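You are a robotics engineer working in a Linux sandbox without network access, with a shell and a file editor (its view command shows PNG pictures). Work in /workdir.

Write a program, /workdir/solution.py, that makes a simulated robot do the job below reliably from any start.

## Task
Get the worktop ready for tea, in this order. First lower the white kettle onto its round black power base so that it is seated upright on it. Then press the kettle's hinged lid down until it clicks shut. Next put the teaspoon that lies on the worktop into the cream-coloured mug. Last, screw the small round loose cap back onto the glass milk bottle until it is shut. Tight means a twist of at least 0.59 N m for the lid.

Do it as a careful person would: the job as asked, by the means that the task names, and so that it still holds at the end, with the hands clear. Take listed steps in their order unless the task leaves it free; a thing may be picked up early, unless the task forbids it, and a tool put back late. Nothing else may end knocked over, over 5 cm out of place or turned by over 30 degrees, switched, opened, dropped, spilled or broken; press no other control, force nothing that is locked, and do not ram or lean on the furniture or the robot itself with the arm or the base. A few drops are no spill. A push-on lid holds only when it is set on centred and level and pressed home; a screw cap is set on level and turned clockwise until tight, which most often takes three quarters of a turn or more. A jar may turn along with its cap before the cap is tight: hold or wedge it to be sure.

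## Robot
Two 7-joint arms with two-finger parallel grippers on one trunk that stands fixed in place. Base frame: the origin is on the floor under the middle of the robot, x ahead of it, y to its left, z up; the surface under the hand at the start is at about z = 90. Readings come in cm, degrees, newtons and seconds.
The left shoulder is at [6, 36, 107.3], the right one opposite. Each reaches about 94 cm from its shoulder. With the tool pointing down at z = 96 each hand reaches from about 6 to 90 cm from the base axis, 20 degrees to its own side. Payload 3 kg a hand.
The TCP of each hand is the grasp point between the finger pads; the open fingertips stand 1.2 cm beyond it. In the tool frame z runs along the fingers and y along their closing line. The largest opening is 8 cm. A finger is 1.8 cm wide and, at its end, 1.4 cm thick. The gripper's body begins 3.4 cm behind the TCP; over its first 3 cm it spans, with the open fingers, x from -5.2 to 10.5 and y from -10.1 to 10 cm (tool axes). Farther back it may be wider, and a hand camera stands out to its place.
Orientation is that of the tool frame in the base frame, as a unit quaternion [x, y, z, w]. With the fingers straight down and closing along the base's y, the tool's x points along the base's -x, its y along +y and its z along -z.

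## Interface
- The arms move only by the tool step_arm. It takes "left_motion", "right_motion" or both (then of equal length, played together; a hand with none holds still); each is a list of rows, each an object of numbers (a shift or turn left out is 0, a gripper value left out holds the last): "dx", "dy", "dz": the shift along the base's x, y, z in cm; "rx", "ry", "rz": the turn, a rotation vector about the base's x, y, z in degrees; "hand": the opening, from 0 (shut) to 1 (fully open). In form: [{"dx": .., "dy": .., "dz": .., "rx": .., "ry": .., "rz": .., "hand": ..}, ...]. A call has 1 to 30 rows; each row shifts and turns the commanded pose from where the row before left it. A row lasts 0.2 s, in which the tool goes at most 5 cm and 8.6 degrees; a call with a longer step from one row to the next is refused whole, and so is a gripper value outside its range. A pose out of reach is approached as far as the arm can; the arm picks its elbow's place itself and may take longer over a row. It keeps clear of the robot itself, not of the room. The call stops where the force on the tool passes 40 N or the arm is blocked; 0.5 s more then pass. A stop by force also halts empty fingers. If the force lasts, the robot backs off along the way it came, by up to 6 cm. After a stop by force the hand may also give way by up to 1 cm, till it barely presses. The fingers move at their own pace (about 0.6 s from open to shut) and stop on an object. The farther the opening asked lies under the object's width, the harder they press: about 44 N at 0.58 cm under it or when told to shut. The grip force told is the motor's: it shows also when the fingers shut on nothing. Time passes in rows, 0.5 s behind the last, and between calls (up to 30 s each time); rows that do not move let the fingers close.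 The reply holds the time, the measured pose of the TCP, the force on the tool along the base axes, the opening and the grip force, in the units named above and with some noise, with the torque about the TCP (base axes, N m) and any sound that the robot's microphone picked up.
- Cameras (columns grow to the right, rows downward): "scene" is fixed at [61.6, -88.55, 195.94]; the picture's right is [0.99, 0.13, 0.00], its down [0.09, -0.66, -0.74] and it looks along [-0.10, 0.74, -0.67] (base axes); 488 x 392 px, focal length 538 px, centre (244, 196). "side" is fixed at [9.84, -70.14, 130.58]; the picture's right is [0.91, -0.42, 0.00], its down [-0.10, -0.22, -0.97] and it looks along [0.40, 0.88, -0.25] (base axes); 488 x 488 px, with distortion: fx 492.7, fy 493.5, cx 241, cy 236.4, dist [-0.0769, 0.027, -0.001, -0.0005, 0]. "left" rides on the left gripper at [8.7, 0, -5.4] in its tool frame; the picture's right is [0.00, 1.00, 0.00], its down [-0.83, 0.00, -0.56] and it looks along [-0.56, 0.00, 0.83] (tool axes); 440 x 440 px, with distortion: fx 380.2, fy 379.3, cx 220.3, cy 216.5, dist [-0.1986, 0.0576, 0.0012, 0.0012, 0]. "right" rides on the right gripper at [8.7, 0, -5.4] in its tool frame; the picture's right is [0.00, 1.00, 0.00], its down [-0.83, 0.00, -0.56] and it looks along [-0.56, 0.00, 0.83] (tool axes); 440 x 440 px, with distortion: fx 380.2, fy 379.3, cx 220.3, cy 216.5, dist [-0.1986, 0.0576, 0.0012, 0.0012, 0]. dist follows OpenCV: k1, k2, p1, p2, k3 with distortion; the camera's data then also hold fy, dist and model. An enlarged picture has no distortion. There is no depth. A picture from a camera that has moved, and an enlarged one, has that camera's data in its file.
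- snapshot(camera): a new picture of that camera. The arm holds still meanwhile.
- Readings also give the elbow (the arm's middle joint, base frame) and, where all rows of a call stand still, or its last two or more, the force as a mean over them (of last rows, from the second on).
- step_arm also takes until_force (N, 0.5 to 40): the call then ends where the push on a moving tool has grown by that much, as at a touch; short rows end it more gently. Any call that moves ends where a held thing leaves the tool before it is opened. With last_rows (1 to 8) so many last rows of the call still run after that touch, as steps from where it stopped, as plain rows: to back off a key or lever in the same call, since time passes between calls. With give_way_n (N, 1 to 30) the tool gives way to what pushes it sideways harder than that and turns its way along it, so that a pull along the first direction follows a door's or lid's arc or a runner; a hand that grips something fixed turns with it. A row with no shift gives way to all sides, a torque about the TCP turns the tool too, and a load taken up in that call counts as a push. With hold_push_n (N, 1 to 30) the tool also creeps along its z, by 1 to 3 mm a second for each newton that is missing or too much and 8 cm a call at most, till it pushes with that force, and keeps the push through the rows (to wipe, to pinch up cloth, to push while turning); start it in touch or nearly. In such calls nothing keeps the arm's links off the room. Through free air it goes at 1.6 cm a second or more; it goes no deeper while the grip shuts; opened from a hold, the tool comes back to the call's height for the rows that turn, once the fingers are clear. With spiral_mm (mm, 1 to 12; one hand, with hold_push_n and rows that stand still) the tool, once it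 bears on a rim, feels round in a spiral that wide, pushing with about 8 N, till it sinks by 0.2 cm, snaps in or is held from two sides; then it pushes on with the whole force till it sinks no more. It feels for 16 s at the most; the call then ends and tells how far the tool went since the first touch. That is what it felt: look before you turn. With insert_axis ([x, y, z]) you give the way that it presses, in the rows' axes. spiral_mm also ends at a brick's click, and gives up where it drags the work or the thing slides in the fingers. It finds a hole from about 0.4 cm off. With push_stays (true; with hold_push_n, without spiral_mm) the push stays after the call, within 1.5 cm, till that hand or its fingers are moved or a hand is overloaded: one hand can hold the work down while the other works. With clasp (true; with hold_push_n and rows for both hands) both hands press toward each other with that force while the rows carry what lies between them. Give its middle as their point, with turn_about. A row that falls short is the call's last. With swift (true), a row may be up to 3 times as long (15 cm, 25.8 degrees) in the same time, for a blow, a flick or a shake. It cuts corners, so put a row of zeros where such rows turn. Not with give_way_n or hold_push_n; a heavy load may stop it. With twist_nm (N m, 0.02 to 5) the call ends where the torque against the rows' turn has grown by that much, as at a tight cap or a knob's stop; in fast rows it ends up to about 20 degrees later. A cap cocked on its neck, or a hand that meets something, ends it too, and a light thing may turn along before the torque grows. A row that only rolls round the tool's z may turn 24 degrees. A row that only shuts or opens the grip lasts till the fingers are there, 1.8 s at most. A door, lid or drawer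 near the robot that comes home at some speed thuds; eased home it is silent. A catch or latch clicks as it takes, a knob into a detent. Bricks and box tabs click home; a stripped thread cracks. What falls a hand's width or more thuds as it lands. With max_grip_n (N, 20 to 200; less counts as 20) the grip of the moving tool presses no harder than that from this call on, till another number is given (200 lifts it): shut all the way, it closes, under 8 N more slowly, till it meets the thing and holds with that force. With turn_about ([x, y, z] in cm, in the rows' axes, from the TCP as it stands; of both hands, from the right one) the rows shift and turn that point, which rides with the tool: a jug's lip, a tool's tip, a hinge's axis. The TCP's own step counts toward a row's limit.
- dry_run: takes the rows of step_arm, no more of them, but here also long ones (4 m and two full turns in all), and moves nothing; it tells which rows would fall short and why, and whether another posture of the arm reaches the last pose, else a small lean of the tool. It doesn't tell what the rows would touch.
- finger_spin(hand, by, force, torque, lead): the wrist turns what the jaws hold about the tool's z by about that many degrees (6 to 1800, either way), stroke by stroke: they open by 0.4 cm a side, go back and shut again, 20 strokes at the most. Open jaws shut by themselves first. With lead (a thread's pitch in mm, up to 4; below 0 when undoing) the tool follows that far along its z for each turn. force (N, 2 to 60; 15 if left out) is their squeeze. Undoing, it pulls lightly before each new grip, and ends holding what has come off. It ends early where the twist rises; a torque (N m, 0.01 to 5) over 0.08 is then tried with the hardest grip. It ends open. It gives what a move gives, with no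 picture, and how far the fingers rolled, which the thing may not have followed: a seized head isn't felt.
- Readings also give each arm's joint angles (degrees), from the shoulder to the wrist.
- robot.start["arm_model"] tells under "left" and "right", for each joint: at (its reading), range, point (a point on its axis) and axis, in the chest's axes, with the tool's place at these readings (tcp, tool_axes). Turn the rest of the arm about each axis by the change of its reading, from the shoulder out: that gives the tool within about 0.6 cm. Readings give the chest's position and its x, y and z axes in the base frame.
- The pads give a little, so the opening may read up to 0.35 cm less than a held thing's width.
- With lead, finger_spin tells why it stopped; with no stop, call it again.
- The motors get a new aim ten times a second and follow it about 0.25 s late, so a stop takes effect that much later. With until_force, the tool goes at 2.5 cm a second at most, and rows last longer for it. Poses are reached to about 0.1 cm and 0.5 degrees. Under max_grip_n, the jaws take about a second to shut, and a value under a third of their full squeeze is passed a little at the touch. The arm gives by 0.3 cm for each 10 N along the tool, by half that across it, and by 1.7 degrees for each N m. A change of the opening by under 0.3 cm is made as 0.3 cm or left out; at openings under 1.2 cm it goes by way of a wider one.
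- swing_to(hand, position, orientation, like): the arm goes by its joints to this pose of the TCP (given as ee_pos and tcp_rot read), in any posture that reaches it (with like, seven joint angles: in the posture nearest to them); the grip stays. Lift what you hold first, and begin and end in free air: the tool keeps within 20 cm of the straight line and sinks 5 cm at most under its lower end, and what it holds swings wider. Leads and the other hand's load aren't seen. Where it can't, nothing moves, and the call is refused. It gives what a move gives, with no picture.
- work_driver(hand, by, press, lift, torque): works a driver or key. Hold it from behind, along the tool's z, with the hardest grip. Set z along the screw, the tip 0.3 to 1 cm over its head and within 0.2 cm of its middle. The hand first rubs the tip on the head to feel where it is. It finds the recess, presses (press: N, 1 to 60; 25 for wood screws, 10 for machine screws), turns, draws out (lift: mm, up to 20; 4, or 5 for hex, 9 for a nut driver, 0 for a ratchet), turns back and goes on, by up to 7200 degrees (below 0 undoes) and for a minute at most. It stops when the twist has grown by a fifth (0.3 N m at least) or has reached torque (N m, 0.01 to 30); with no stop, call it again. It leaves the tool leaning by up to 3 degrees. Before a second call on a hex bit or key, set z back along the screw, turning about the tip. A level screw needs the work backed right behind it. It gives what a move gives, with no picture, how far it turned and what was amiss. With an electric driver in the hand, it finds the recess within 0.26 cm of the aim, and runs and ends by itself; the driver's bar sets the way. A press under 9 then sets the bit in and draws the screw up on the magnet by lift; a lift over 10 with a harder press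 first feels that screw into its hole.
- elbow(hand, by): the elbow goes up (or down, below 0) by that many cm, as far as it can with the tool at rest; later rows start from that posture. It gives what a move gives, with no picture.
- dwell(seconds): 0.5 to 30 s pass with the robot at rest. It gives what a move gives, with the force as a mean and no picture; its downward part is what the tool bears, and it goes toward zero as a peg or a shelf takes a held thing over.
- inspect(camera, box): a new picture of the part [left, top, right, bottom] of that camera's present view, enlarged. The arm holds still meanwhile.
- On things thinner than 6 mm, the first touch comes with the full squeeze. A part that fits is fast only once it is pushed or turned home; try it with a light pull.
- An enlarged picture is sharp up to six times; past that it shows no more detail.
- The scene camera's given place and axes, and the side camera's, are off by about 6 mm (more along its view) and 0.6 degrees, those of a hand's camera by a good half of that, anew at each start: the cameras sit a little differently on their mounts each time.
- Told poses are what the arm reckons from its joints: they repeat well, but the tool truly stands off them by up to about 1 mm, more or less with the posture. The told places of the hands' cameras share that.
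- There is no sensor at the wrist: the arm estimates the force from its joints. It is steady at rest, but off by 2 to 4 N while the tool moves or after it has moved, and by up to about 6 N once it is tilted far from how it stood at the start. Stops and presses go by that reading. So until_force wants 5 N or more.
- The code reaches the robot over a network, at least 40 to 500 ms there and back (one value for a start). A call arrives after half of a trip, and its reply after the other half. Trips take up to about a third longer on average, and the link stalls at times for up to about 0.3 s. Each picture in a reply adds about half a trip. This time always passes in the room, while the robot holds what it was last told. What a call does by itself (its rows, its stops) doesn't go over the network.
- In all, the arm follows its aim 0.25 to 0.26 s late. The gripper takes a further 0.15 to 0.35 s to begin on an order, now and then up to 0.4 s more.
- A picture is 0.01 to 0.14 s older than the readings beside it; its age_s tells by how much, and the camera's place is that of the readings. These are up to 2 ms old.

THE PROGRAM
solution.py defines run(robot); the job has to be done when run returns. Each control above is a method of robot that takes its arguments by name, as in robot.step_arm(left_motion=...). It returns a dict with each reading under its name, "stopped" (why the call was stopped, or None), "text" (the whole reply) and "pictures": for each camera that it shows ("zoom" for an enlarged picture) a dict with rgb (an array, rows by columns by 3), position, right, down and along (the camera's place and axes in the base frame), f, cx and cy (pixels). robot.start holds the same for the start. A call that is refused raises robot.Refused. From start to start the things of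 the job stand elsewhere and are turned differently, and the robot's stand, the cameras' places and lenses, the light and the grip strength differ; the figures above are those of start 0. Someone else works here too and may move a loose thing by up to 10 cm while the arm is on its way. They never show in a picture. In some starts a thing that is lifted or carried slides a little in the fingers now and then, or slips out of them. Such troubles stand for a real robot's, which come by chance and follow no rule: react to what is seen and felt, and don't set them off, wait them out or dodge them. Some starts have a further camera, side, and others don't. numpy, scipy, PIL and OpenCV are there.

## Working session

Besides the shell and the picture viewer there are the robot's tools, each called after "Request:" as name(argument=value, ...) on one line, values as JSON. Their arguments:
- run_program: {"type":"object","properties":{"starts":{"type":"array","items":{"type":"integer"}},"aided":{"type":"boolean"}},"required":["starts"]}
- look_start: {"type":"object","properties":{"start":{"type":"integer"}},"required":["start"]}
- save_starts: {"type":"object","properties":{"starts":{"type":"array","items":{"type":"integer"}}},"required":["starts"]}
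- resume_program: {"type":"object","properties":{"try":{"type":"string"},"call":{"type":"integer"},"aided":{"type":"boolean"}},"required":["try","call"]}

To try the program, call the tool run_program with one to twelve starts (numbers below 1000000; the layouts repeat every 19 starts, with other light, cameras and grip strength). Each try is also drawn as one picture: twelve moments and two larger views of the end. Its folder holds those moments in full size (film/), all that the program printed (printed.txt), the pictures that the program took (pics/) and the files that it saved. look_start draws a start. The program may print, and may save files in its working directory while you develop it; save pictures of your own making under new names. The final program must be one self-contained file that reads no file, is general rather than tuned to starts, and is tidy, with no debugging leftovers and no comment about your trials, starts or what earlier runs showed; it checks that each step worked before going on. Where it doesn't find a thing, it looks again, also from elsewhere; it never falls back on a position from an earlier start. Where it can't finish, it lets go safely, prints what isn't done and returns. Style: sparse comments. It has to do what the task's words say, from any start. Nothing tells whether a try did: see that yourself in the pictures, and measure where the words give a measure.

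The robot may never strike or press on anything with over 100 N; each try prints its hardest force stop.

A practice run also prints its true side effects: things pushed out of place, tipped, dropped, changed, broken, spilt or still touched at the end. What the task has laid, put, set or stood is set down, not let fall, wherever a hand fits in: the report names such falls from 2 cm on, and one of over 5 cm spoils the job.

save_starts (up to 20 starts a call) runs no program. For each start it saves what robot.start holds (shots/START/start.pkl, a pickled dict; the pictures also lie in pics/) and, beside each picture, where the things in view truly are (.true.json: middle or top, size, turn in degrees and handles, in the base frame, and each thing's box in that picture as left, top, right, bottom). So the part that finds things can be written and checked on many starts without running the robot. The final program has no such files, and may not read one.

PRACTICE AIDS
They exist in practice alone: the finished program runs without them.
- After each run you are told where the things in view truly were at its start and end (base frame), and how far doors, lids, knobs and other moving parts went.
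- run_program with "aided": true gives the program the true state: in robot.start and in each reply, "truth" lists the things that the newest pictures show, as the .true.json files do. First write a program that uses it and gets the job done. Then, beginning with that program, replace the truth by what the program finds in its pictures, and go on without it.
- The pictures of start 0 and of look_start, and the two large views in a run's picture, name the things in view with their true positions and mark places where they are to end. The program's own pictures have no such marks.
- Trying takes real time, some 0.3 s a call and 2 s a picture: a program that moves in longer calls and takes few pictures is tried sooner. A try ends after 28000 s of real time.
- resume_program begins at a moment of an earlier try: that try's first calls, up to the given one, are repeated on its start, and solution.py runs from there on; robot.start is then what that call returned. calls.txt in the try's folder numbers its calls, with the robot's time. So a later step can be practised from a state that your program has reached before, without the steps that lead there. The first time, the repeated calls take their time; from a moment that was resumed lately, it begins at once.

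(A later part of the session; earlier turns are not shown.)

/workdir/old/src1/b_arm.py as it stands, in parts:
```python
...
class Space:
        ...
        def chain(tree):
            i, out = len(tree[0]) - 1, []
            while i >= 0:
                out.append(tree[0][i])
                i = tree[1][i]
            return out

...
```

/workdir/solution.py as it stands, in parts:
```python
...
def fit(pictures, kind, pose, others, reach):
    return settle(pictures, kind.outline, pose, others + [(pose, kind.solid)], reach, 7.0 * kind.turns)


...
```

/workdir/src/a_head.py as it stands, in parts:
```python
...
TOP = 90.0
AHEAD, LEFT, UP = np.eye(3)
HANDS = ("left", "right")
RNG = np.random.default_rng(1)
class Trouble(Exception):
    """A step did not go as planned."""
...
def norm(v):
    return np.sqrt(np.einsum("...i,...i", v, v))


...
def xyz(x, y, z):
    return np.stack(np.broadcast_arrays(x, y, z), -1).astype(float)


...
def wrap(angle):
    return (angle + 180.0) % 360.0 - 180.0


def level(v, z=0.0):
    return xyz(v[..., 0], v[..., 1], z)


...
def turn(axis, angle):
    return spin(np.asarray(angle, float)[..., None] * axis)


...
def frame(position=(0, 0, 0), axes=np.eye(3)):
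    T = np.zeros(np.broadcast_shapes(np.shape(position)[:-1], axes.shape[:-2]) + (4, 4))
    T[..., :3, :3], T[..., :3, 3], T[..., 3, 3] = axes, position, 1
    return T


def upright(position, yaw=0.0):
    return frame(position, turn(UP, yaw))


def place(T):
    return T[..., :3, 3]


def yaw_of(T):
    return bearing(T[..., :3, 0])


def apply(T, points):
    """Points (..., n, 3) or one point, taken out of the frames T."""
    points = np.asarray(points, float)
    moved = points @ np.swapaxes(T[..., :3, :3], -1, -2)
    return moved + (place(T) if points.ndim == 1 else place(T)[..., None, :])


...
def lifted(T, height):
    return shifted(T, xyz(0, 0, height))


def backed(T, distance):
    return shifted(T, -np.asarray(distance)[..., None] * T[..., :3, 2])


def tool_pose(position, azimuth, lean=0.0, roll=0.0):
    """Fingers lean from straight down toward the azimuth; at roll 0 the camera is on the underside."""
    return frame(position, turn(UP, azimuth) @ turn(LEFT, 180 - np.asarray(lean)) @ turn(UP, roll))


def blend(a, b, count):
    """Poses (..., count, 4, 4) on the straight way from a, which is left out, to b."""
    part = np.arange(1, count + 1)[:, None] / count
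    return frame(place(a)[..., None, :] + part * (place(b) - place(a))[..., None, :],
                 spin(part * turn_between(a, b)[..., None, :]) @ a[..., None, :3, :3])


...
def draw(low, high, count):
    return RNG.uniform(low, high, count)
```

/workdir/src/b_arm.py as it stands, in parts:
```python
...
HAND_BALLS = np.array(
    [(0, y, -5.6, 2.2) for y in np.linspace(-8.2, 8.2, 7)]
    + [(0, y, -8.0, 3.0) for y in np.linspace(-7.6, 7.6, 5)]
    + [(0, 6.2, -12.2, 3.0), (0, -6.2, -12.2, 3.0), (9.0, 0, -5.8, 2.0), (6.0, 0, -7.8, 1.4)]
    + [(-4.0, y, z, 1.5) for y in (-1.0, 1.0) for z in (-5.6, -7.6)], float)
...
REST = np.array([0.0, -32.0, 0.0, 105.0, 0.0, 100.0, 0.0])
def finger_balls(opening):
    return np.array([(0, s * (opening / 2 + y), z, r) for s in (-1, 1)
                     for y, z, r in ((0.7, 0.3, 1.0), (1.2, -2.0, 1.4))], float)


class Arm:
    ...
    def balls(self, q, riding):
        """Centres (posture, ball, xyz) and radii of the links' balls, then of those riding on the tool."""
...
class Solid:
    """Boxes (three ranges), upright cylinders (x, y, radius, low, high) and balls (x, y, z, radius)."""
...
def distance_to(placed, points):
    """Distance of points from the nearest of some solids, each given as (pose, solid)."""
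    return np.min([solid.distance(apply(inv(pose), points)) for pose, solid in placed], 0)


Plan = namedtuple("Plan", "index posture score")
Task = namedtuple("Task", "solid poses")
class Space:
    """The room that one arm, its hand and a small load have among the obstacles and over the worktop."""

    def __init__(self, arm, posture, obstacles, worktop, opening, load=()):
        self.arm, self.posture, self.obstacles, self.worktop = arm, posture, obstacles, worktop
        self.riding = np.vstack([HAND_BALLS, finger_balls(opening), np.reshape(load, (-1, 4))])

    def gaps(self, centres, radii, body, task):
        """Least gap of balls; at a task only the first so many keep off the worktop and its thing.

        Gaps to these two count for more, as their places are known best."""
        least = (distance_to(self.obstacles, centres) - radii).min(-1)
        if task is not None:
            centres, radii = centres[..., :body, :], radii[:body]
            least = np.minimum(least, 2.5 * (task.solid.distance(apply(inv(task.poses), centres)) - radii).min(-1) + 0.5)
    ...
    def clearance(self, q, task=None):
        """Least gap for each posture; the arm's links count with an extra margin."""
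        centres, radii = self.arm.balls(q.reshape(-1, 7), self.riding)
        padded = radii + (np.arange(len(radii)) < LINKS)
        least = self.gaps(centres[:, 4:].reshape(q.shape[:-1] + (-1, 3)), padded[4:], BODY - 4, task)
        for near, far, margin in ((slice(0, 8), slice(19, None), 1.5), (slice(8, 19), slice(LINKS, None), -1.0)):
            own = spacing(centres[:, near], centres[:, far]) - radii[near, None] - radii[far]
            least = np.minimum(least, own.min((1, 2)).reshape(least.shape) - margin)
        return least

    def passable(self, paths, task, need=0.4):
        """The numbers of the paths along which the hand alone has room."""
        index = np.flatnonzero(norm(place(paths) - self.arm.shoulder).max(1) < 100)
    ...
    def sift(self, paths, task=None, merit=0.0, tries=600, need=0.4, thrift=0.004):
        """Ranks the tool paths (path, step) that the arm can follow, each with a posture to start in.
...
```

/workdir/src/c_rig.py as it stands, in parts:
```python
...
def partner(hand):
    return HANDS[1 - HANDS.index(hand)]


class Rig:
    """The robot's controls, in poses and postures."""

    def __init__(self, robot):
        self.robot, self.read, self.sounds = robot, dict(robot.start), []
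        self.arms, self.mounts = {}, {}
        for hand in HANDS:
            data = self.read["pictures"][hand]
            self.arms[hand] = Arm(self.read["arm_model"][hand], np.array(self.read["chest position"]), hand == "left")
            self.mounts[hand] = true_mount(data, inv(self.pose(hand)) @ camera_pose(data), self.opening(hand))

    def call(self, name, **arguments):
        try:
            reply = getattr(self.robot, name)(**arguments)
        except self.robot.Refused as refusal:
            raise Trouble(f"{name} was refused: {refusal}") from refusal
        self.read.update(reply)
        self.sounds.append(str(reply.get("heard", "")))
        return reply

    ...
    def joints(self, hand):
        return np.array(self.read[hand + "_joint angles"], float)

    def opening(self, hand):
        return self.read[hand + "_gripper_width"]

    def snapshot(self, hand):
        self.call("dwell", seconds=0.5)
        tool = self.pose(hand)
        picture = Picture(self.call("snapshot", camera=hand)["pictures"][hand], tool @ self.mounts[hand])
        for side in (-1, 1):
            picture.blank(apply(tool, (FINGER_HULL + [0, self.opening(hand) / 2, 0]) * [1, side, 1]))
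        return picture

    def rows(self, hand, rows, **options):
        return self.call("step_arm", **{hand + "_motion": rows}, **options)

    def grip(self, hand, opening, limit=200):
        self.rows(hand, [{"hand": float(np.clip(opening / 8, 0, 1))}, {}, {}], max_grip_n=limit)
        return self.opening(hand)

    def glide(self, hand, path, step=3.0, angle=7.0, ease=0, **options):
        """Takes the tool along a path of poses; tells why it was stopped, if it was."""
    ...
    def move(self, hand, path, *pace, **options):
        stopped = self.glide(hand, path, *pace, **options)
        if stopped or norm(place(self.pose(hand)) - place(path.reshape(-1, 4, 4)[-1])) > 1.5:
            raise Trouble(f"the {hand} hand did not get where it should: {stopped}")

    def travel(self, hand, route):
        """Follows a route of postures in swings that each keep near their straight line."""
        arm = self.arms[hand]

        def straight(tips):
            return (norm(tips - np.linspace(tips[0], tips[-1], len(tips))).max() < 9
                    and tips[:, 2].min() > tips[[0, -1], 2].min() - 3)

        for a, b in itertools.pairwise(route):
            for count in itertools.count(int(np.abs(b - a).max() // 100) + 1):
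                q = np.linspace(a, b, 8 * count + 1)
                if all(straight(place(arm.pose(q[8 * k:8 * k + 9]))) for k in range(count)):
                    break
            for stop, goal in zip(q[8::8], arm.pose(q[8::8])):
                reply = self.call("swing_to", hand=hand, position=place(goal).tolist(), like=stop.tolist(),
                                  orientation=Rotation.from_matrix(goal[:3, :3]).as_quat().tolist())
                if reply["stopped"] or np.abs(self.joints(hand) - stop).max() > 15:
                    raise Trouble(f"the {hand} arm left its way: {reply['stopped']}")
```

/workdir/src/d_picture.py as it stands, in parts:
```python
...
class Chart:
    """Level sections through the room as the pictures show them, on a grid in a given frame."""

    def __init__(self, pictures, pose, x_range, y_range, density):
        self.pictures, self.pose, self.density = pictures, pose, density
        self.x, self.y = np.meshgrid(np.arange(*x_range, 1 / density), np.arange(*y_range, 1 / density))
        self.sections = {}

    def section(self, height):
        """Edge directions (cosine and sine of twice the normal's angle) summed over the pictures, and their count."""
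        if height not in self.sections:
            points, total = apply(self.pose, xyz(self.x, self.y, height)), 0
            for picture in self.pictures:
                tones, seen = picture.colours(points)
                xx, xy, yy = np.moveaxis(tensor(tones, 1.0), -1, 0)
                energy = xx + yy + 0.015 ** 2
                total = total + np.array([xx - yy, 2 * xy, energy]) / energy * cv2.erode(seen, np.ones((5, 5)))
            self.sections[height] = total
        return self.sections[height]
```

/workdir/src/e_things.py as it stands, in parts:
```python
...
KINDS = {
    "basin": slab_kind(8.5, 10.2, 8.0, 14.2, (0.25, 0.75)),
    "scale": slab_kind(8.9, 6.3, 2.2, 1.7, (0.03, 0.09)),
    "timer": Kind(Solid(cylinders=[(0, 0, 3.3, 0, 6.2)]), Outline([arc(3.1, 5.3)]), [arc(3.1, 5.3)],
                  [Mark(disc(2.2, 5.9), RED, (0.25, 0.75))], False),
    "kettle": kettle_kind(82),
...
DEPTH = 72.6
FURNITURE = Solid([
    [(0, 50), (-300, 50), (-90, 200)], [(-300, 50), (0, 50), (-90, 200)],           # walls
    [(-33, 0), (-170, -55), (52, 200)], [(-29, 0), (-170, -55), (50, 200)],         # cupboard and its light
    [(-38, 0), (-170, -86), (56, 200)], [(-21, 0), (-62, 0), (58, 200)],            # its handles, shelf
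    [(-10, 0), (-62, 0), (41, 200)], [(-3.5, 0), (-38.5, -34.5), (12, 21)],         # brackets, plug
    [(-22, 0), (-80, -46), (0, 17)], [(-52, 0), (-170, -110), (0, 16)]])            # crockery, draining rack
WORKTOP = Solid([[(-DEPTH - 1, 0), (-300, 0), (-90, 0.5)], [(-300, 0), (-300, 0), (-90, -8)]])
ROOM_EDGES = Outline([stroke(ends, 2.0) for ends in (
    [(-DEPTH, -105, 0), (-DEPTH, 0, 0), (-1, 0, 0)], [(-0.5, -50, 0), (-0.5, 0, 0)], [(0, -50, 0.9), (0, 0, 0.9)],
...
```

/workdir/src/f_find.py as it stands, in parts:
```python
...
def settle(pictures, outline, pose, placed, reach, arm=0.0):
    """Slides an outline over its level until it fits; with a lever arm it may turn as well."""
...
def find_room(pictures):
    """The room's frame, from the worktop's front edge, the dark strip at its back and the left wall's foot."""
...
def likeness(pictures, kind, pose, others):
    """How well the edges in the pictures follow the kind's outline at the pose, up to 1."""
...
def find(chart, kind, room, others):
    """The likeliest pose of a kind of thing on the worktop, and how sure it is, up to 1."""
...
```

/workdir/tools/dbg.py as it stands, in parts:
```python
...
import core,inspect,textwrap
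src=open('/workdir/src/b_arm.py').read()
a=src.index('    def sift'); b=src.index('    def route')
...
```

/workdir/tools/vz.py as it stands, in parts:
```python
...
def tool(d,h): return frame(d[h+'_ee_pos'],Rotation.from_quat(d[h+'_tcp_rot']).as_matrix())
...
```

```bash
cd /workdir; python3 - <<'E'
p='src/d_picture.py'; s=open(p).read()
s=s.replace('''    """Level sections through the room as the pictures show them, on a grid in a given frame."""

    def __init__(self, pictures, pose, x_range, y_range, density):
        self.pictures, self.pose, self.density = pictures, pose, density
        self.x, self.y = np.meshgrid(np.arange(*x_range, 1 / density), np.arange(*y_range, 1 / density))
''','''    """Level sections through the room as the pictures show them, on a grid around a pose."""

    def __init__(self, pictures, pose, extents, density):
        self.pictures, self.pose, self.density = pictures, pose, density
        self.x, self.y = np.meshgrid(*(np.arange(-extent, extent, 1 / density) for extent in extents))
''')
open(p,'w').write(s)

p='src/e_things.py'; s=open(p).read()
s=s.replace('''ROOM_EDGES =''','''BRINK = Solid([[(-300, -DEPTH), (-300, 0), (-90, 200)]])
ROOM_EDGES =''')
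open(p,'w').write(s)

p='src/b_arm.py'; s=open(p).read()
s=s.replace('''    """The room that one arm, its hand and a small load have among the obstacles and over the worktop."""

    def __init__(self, arm, posture, obstacles, worktop, opening, load=()):
        self.arm, self.posture, self.obstacles, self.worktop = arm, posture, obstacles, worktop
        self.riding = np.vstack([HAND_BALLS, finger_balls(opening), np.reshape(load, (-1, 4))])
''','''    """The room that one arm and its hand have among the obstacles and over the worktop."""

    def __init__(self, arm, posture, obstacles, worktop, opening):
        self.arm, self.posture, self.obstacles, self.worktop = arm, posture, obstacles, worktop
        self.riding, self.pits = np.vstack([HAND_BALLS, finger_balls(opening)]), []

    def laden(self, balls, pits):
        """Adds a small load, which is not to be taken into the pits."""
        self.riding, self.pits = np.vstack([self.riding, balls]), pits
        return self
''')
s=s.replace('''            least = np.minimum(least, own.min((1, 2)).reshape(least.shape) - margin)
        return least
''','''            least = np.minimum(least, own.min((1, 2)).reshape(least.shape) - margin)
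        if self.pits:
            least = np.minimum(least, distance_to(self.pits, centres[:, -1]).reshape(least.shape))
        return least
''')
open(p,'w').write(s)

p='src/c_rig.py'; s=open(p).read()
s=s.replace('''                if reply["stopped"] or np.abs(self.joints(hand) - stop).max() > 15:
''','''                meant, reached = arm.balls(np.array([stop, self.joints(hand)]), HAND_BALLS)[0]
                if reply["stopped"] or norm(reached - meant).max() > 6:
''')
s=s.replace('''    def snapshot(self, hand):''','''    def weight(self, hand):
        return -self.read[hand + "_force"][2]

    def twist(self, hand):
        return self.read[hand + "_wrist_torque"][2]

    def snapshot(self, hand):''')
s=s.replace('''        self.robot, self.read, self.sounds = robot, dict(robot.start), []
        self.arms, self.mounts = {}, {}
''','''        self.robot, self.read, self.arms, self.mounts = robot, dict(robot.start), {}, {}
''').replace('''        self.sounds.append(str(reply.get("heard", "")))
''','''        self.clicks += "click" in str(reply.get("heard"))
''').replace('''    """The robot's controls, in poses and postures."""
''','''    """The robot's controls, in poses and postures."""
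    clicks = 0
''')
s=s.replace('''    def grip(self, hand, opening, limit=200):
        self.rows(hand, [{"hand": float(np.clip(opening / 8, 0, 1))}, {}, {}], max_grip_n=limit)
        return self.opening(hand)
''','''    def grip(self, hand, opening):
        self.rows(hand, [{"hand": opening / 8}, {}, {}], max_grip_n=200)
''')
open(p,'w').write(s)
E
cat > src/g_kitchen.py <<'E'


# ---------------------------------------------------------------- going about in the kitchen

POST = (-13, 0, 7, 0, 165)
UNSEEN = Solid([[(-DEPTH - 6, 0), (-300, 0), (0, 33)]])
SURVEY = [(-56, -18, 0), (-18, -20, 0), (-58, -50, 0), (-36, -58, 0), (-58, -80, 0)]
SURE = 0.25


def varied(plans, count):
    """The best plans whose postures differ from each other."""
    chosen = []
    for plan in plans:
        if len(chosen) < count and all(norm(plan.posture - other.posture) > 30 for other in chosen):
            chosen.append(plan)
    return chosen


class Kitchen:
    """What is known of the room and its things, and how the arms move and look about in it."""

    def __init__(self, rig):
        self.rig, self.kinds = rig, dict(KINDS)
        self.at, self.sights, self.stowed = {}, {}, set()
        pictures = [rig.snapshot(hand) for hand in HANDS]
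        self.room = settle(pictures, ROOM_EDGES, find_room(pictures), [], 2.4, 60)

    def note(self, name, pose, pictures=()):
        """Notes where a thing is, and the close pictures that show it there."""
        self.at[name], self.sights[name] = pose, list(pictures)

    def placed(self, *without):
        return [(pose, self.kinds[name].solid) for name, pose in self.at.items() if name not in without]

    def fixed(self, *without):
        return [(self.room, FURNITURE)] + self.placed(*without)

    def on_worktop(self, poses, margin):
        return place(inv(self.room) @ poses)[..., 0] > margin - DEPTH

    def task(self, name):
        return Task(self.kinds[name].solid, self.at[name])

    def space(self, hand, *without, opening=None, posture=None, beside=None, extra=()):
        """Room for a hand, some things left out; by default for the arms and fingers as they stand."""
        rig, other = self.rig, partner(hand)
        beside = rig.joints(other) if beside is None else beside
        centres, radii = rig.arms[other].balls(beside[None], np.vstack([HAND_BALLS, finger_balls(8)]))
        robot = Solid(cylinders=[POST], balls=np.c_[centres[0], radii + 0.5])
        return Space(rig.arms[hand], rig.joints(hand) if posture is None else posture,
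                     [*self.fixed(*without), (np.eye(4), robot), *extra], (self.room, WORKTOP),
                     rig.opening(hand) if opening is None else opening)

    def hands_for(self, point):
        return sorted(HANDS, key=lambda hand: norm(self.rig.arms[hand].shoulder - point))

    def reach(self, hand, plans, space=None):
        """Takes the arm to the posture of the first plan to which there is a way; gives that plan."""
        space = space or self.space(hand)
        for plan in varied(plans, 5):
            route = space.route(plan.posture)
            if route:
                self.rig.travel(hand, route)
                return plan
        raise Trouble(f"there is no free way for the {hand} arm")

    def park(self, *hands):
        for hand in hands:
            postures = REST + np.outer([40, 25, 10, 0], np.eye(7)[0]) * (1 if hand == "left" else -1)
            best = postures[np.argmax(np.minimum(self.space(hand).clearance(postures), 5))]
            if np.abs(self.rig.joints(hand) - best).max() > 8:
                self.reach(hand, [Plan(0, best, 0)])

    def view(self, point, distance, extra=(), n=1000):
        """A picture of a point by the nearer hand, from a free place that is as high over it as may be."""
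        hand = self.hands_for(point)[0]
        space = self.space(hand, extra=extra)
        pitch, stretch = draw(40, 85, n), draw(0.9, 1.5, n)
        axes = turn(UP, draw(0, 360, n)) @ turn(LEFT, 90 + pitch) @ turn(UP, draw(0, 360, n))
        eyes = backed(frame(point, axes), distance * stretch)
        sight = point + np.linspace(0.3, 1, 14)[:, None, None] * (place(eyes) - point)
        merit = (0.4 * np.minimum(distance_to(space.obstacles[:len(self.at) + 2], sight).min(0), 8)
                 + 0.06 * np.minimum(pitch, 72) - 4 * np.maximum(stretch, 1.1))
        tools = eyes @ inv(self.rig.mounts[hand])
        self.reach(hand, space.sift(tools[:, None], merit=merit, tries=n, need=2.5, thrift=0.02), space)
        return self.rig.snapshot(hand)

    def survey(self):
        """Looks over the whole worktop from high up, and again from elsewhere for what is missing."""
        pictures, missing = [], [name for name in KINDS if name not in self.stowed]
        if self.at:
            self.park(*HANDS)
        for spread in (0, 6, 10):
            for point in apply(self.room, SURVEY + level(RNG.normal(0, spread, (len(SURVEY), 3)))):
                with suppress(Trouble):
                    pictures.append(self.view(point, 52, [(self.room, UNSEEN)]))
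            if not pictures:
                raise Trouble("the worktop cannot be seen")
            self.room = settle(pictures, ROOM_EDGES, self.room, [], 1.6, 60)
            chart = Chart(pictures, self.room @ frame((-37, -58, 0)), (42, 62), 4)
            for name in list(missing):
                pose, score = find(chart, self.kinds[name], self.room, self.placed(*missing))
                if score > SURE:
                    self.note(name, pose)
                    missing.remove(name)
            if not missing:
                break
        self.park(*HANDS)

    def look_at(self, name, distance):
        if name not in self.at:
            raise Trouble(f"the {name} is not to be found")
        spot, height = place(self.at[name]), self.kinds[name].keys[0][:, 2].mean()
        self.park(self.hands_for(spot + 0.5 * height * UP)[1])
        return self.view(spot + 0.5 * height * UP, distance + 0.8 * height)

    def locate(self, name):
        """Finds a thing anew from close by."""
        pictures = []
        for distance in (24, 32, 40):
            pictures.append(self.look_at(name, distance))
            chart = Chart(pictures, frame(place(self.at[name])), (20, 20), 5)
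            pose, score = find(chart, self.kinds[name], self.room, self.placed(name))
            if score > SURE:
                return self.note(name, pose, pictures)
        raise Trouble(f"the {name} is no longer where it was")

    def confirm(self, name, picture):
        """Checks in a new picture that a thing still stands in its place, and measures it once more."""
        kind, others, pictures = self.kinds[name], self.placed(name), self.sights[name] + [picture]
        pose = fit(pictures, kind, self.at[name], others)
        if likeness([picture], kind, pose, others) < SURE:
            raise Trouble(f"the {name} is no longer where it was")
        self.note(name, pose, pictures)
        return pose
E
cat > src/h_carry.py <<'E'


# ---------------------------------------------------------------- picking up and carrying

# Tool poses in the thing's frame, the opening to come with, and the range of widths that mean a hold.
Grasp = namedtuple("Grasp", "poses opening widths")
Carry = namedtuple("Carry", "grasp track posture score")
LOW, HIGH = 1.3, 3.7
WEIGHTS = {"kettle": 10.8, "bottle": 4.0}


def by_handle(n):
    side = RNG.choice([-1, 1], n)
    return Grasp(tool_pose((9, 0, 18), 180 + side * draw(48, 75, n), 90, RNG.choice([-90, 90], n)), 4.6, (1.9, 3.1))


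def by_rim(n):
    side = RNG.choice([-1, 1], n)
    poses = tool_pose(xyz(0, 6.05 * side, 17.9), 0, draw(-5, 30, n), RNG.choice([0, 180], n))
    return Grasp(frame(place(poses), turn(AHEAD, 5 * side) @ poses[:, :3, :3]), 4.0, (0.1, 1.0))


def by_neck(n):
    return Grasp(tool_pose((0, 0, 16), draw(0, 360, n), draw(35, 75, n), RNG.choice([0, 180], n)), 7.0, (3.2, 4.9))


def either_way(swing):
    """Turns of nearly a half circle may go the other way round."""
    swing = wrap(swing)
    return swing - 360 * np.sign(swing) * (np.abs(swing) > draw(110, 250, len(swing)))


def rebased(track, start):
    """The track, bent a little so that it begins at the pose start."""
    part = np.r_[1, np.linspace(1, 0, len(track) - 2), 0]
    return upright(place(track) + np.outer(part, place(start) - place(track[0])),
                   yaw_of(track) + part * wrap(yaw_of(start) - yaw_of(track[0])))


class Porter(Kitchen):
    """Takes hold of things, and carries the upright ones low over the worktop."""

    def room_around(self, name, poses):
        """The gap that a thing at each of the poses would have to all else."""
        shell = self.kinds[name].solid.shell
        return (distance_to(self.fixed(name), apply(poses, shell[:, :3])) - shell[:, 3]).min(-1)

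    def tracks(self, name, start, goal, swing):
        """Ways for a thing: up, over on a curve while it turns by swing, higher where something lies, and down."""
        n, part = len(swing), np.linspace(0, 1, 12)
        a, b = (np.broadcast_to(point, (n, 3))[:, None] for point in (place(start), goal))
        arch = 4 * part * (1 - part)
        bow = arch * (RNG.normal(0, 0.18, (n, 1)) + RNG.normal(0, 0.15, (n, 1)) * (1 - 2 * part))
        way = level(a + part[:, None] * (b - a) + bow[..., None] * np.cross(UP, b - a), TOP)
        yaws = yaw_of(start)[..., None] + swing[:, None] * part + arch * RNG.normal(0, 15 + 0.15 * np.abs(swing))[:, None]
        shell = self.kinds[name].solid.shell
        foot = shell[shell[:, 2] < 3]
        gaps = distance_to(self.placed(name), apply(upright(way, yaws), foot[:, :3])) - foot[:, 3]
        near = ndimage.binary_dilation(gaps.min(-1) < 0.9, [[1, 1, 1]])
        way[..., 2] += np.maximum(np.where(near, HIGH, LOW), RNG.choice([0, 0, 0, 0, HIGH, 7.8, 11], (n, 1)))
        return upright(np.concatenate([a, way, b], 1), np.pad(yaws, ((0, 0), (1, 1)), "edge"))

    def carries(self, hand, name, grasp, track, merit=0.0):
        """Ranks the ways of carrying a thing, one for each pair of a grasp pose and a track."""
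        held = track @ grasp.poses[:, None]
        paths = np.concatenate([chain(backed(held[:, 0], 9), (held[:, 0], 3))[:, :-1], held,
                                blend(held[:, -1], backed(held[:, -1], 8), 3)], 1)
        poses, solid = np.pad(track, ((0, 0), (3, 3), (0, 0), (0, 0)), "edge"), self.kinds[name].solid
        space = self.space(hand, name, opening=grasp.opening)
        index = space.passable(paths, Task(solid, poses))[:1500]
        gap = self.room_around(name, track[index, 1:-1])
        fine = gap.min(1) > np.minimum(0.8, gap[:, [0, -1]].min(1).clip(0.1) - 0.3)
        index, gap = index[fine], gap[fine]
        merit = (np.broadcast_to(merit, len(track))[index] + 0.3 * np.minimum(gap, 3).mean(1) + np.minimum(gap.min(1), 1.5)
                 - 2.0 * (place(track)[index, 1:-1, 2].mean(1) - TOP))
        return [Carry(grasp._replace(poses=grasp.poses[index[k]]), track[index[k]], posture, score)
                for k, posture, score in space.sift(paths[index], Task(solid, poses[index]), merit, tries=1500)]

    def holds(self, hand, grasp):
        return grasp.widths[0] <= self.rig.opening(hand) <= grasp.widths[1]

    def check_hold(self, hand, name, grasp):
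        if not self.holds(hand, grasp):
            raise Trouble(f"the {hand} hand does not hold the {name}")

    def set_down(self, hand, tool, weight=0.0):
        """Lowers the load at the tool pose until it bears; tells how far above that pose this was."""
        self.rig.glide(hand, lifted(tool, -1.0), 0.2, until_force=max(5.0, weight + 2.5))
        return place(self.rig.pose(hand))[2] - place(tool)[2]

    @contextmanager
    def gripping(self, hand, name, tool, grasp):
        """Goes in to the tool pose and grips a standing thing; in the end lets go of it and backs away."""
        rig = self.rig
        try:
            rig.move(hand, np.array([backed(tool, 6), tool]), until_force=8)
            rig.grip(hand, 0)
            self.check_hold(hand, name, grasp)
            yield
        finally:
            rig.grip(hand, grasp.opening)
            way_out = 8 + min(0.0, (place(rig.pose(hand)) - place(tool)) @ tool[:3, 2]) * (not self.gripped)
            rig.glide(hand, backed(rig.pose(hand), way_out), 1.5, ease=3)
E
```

```text
(no output)
```

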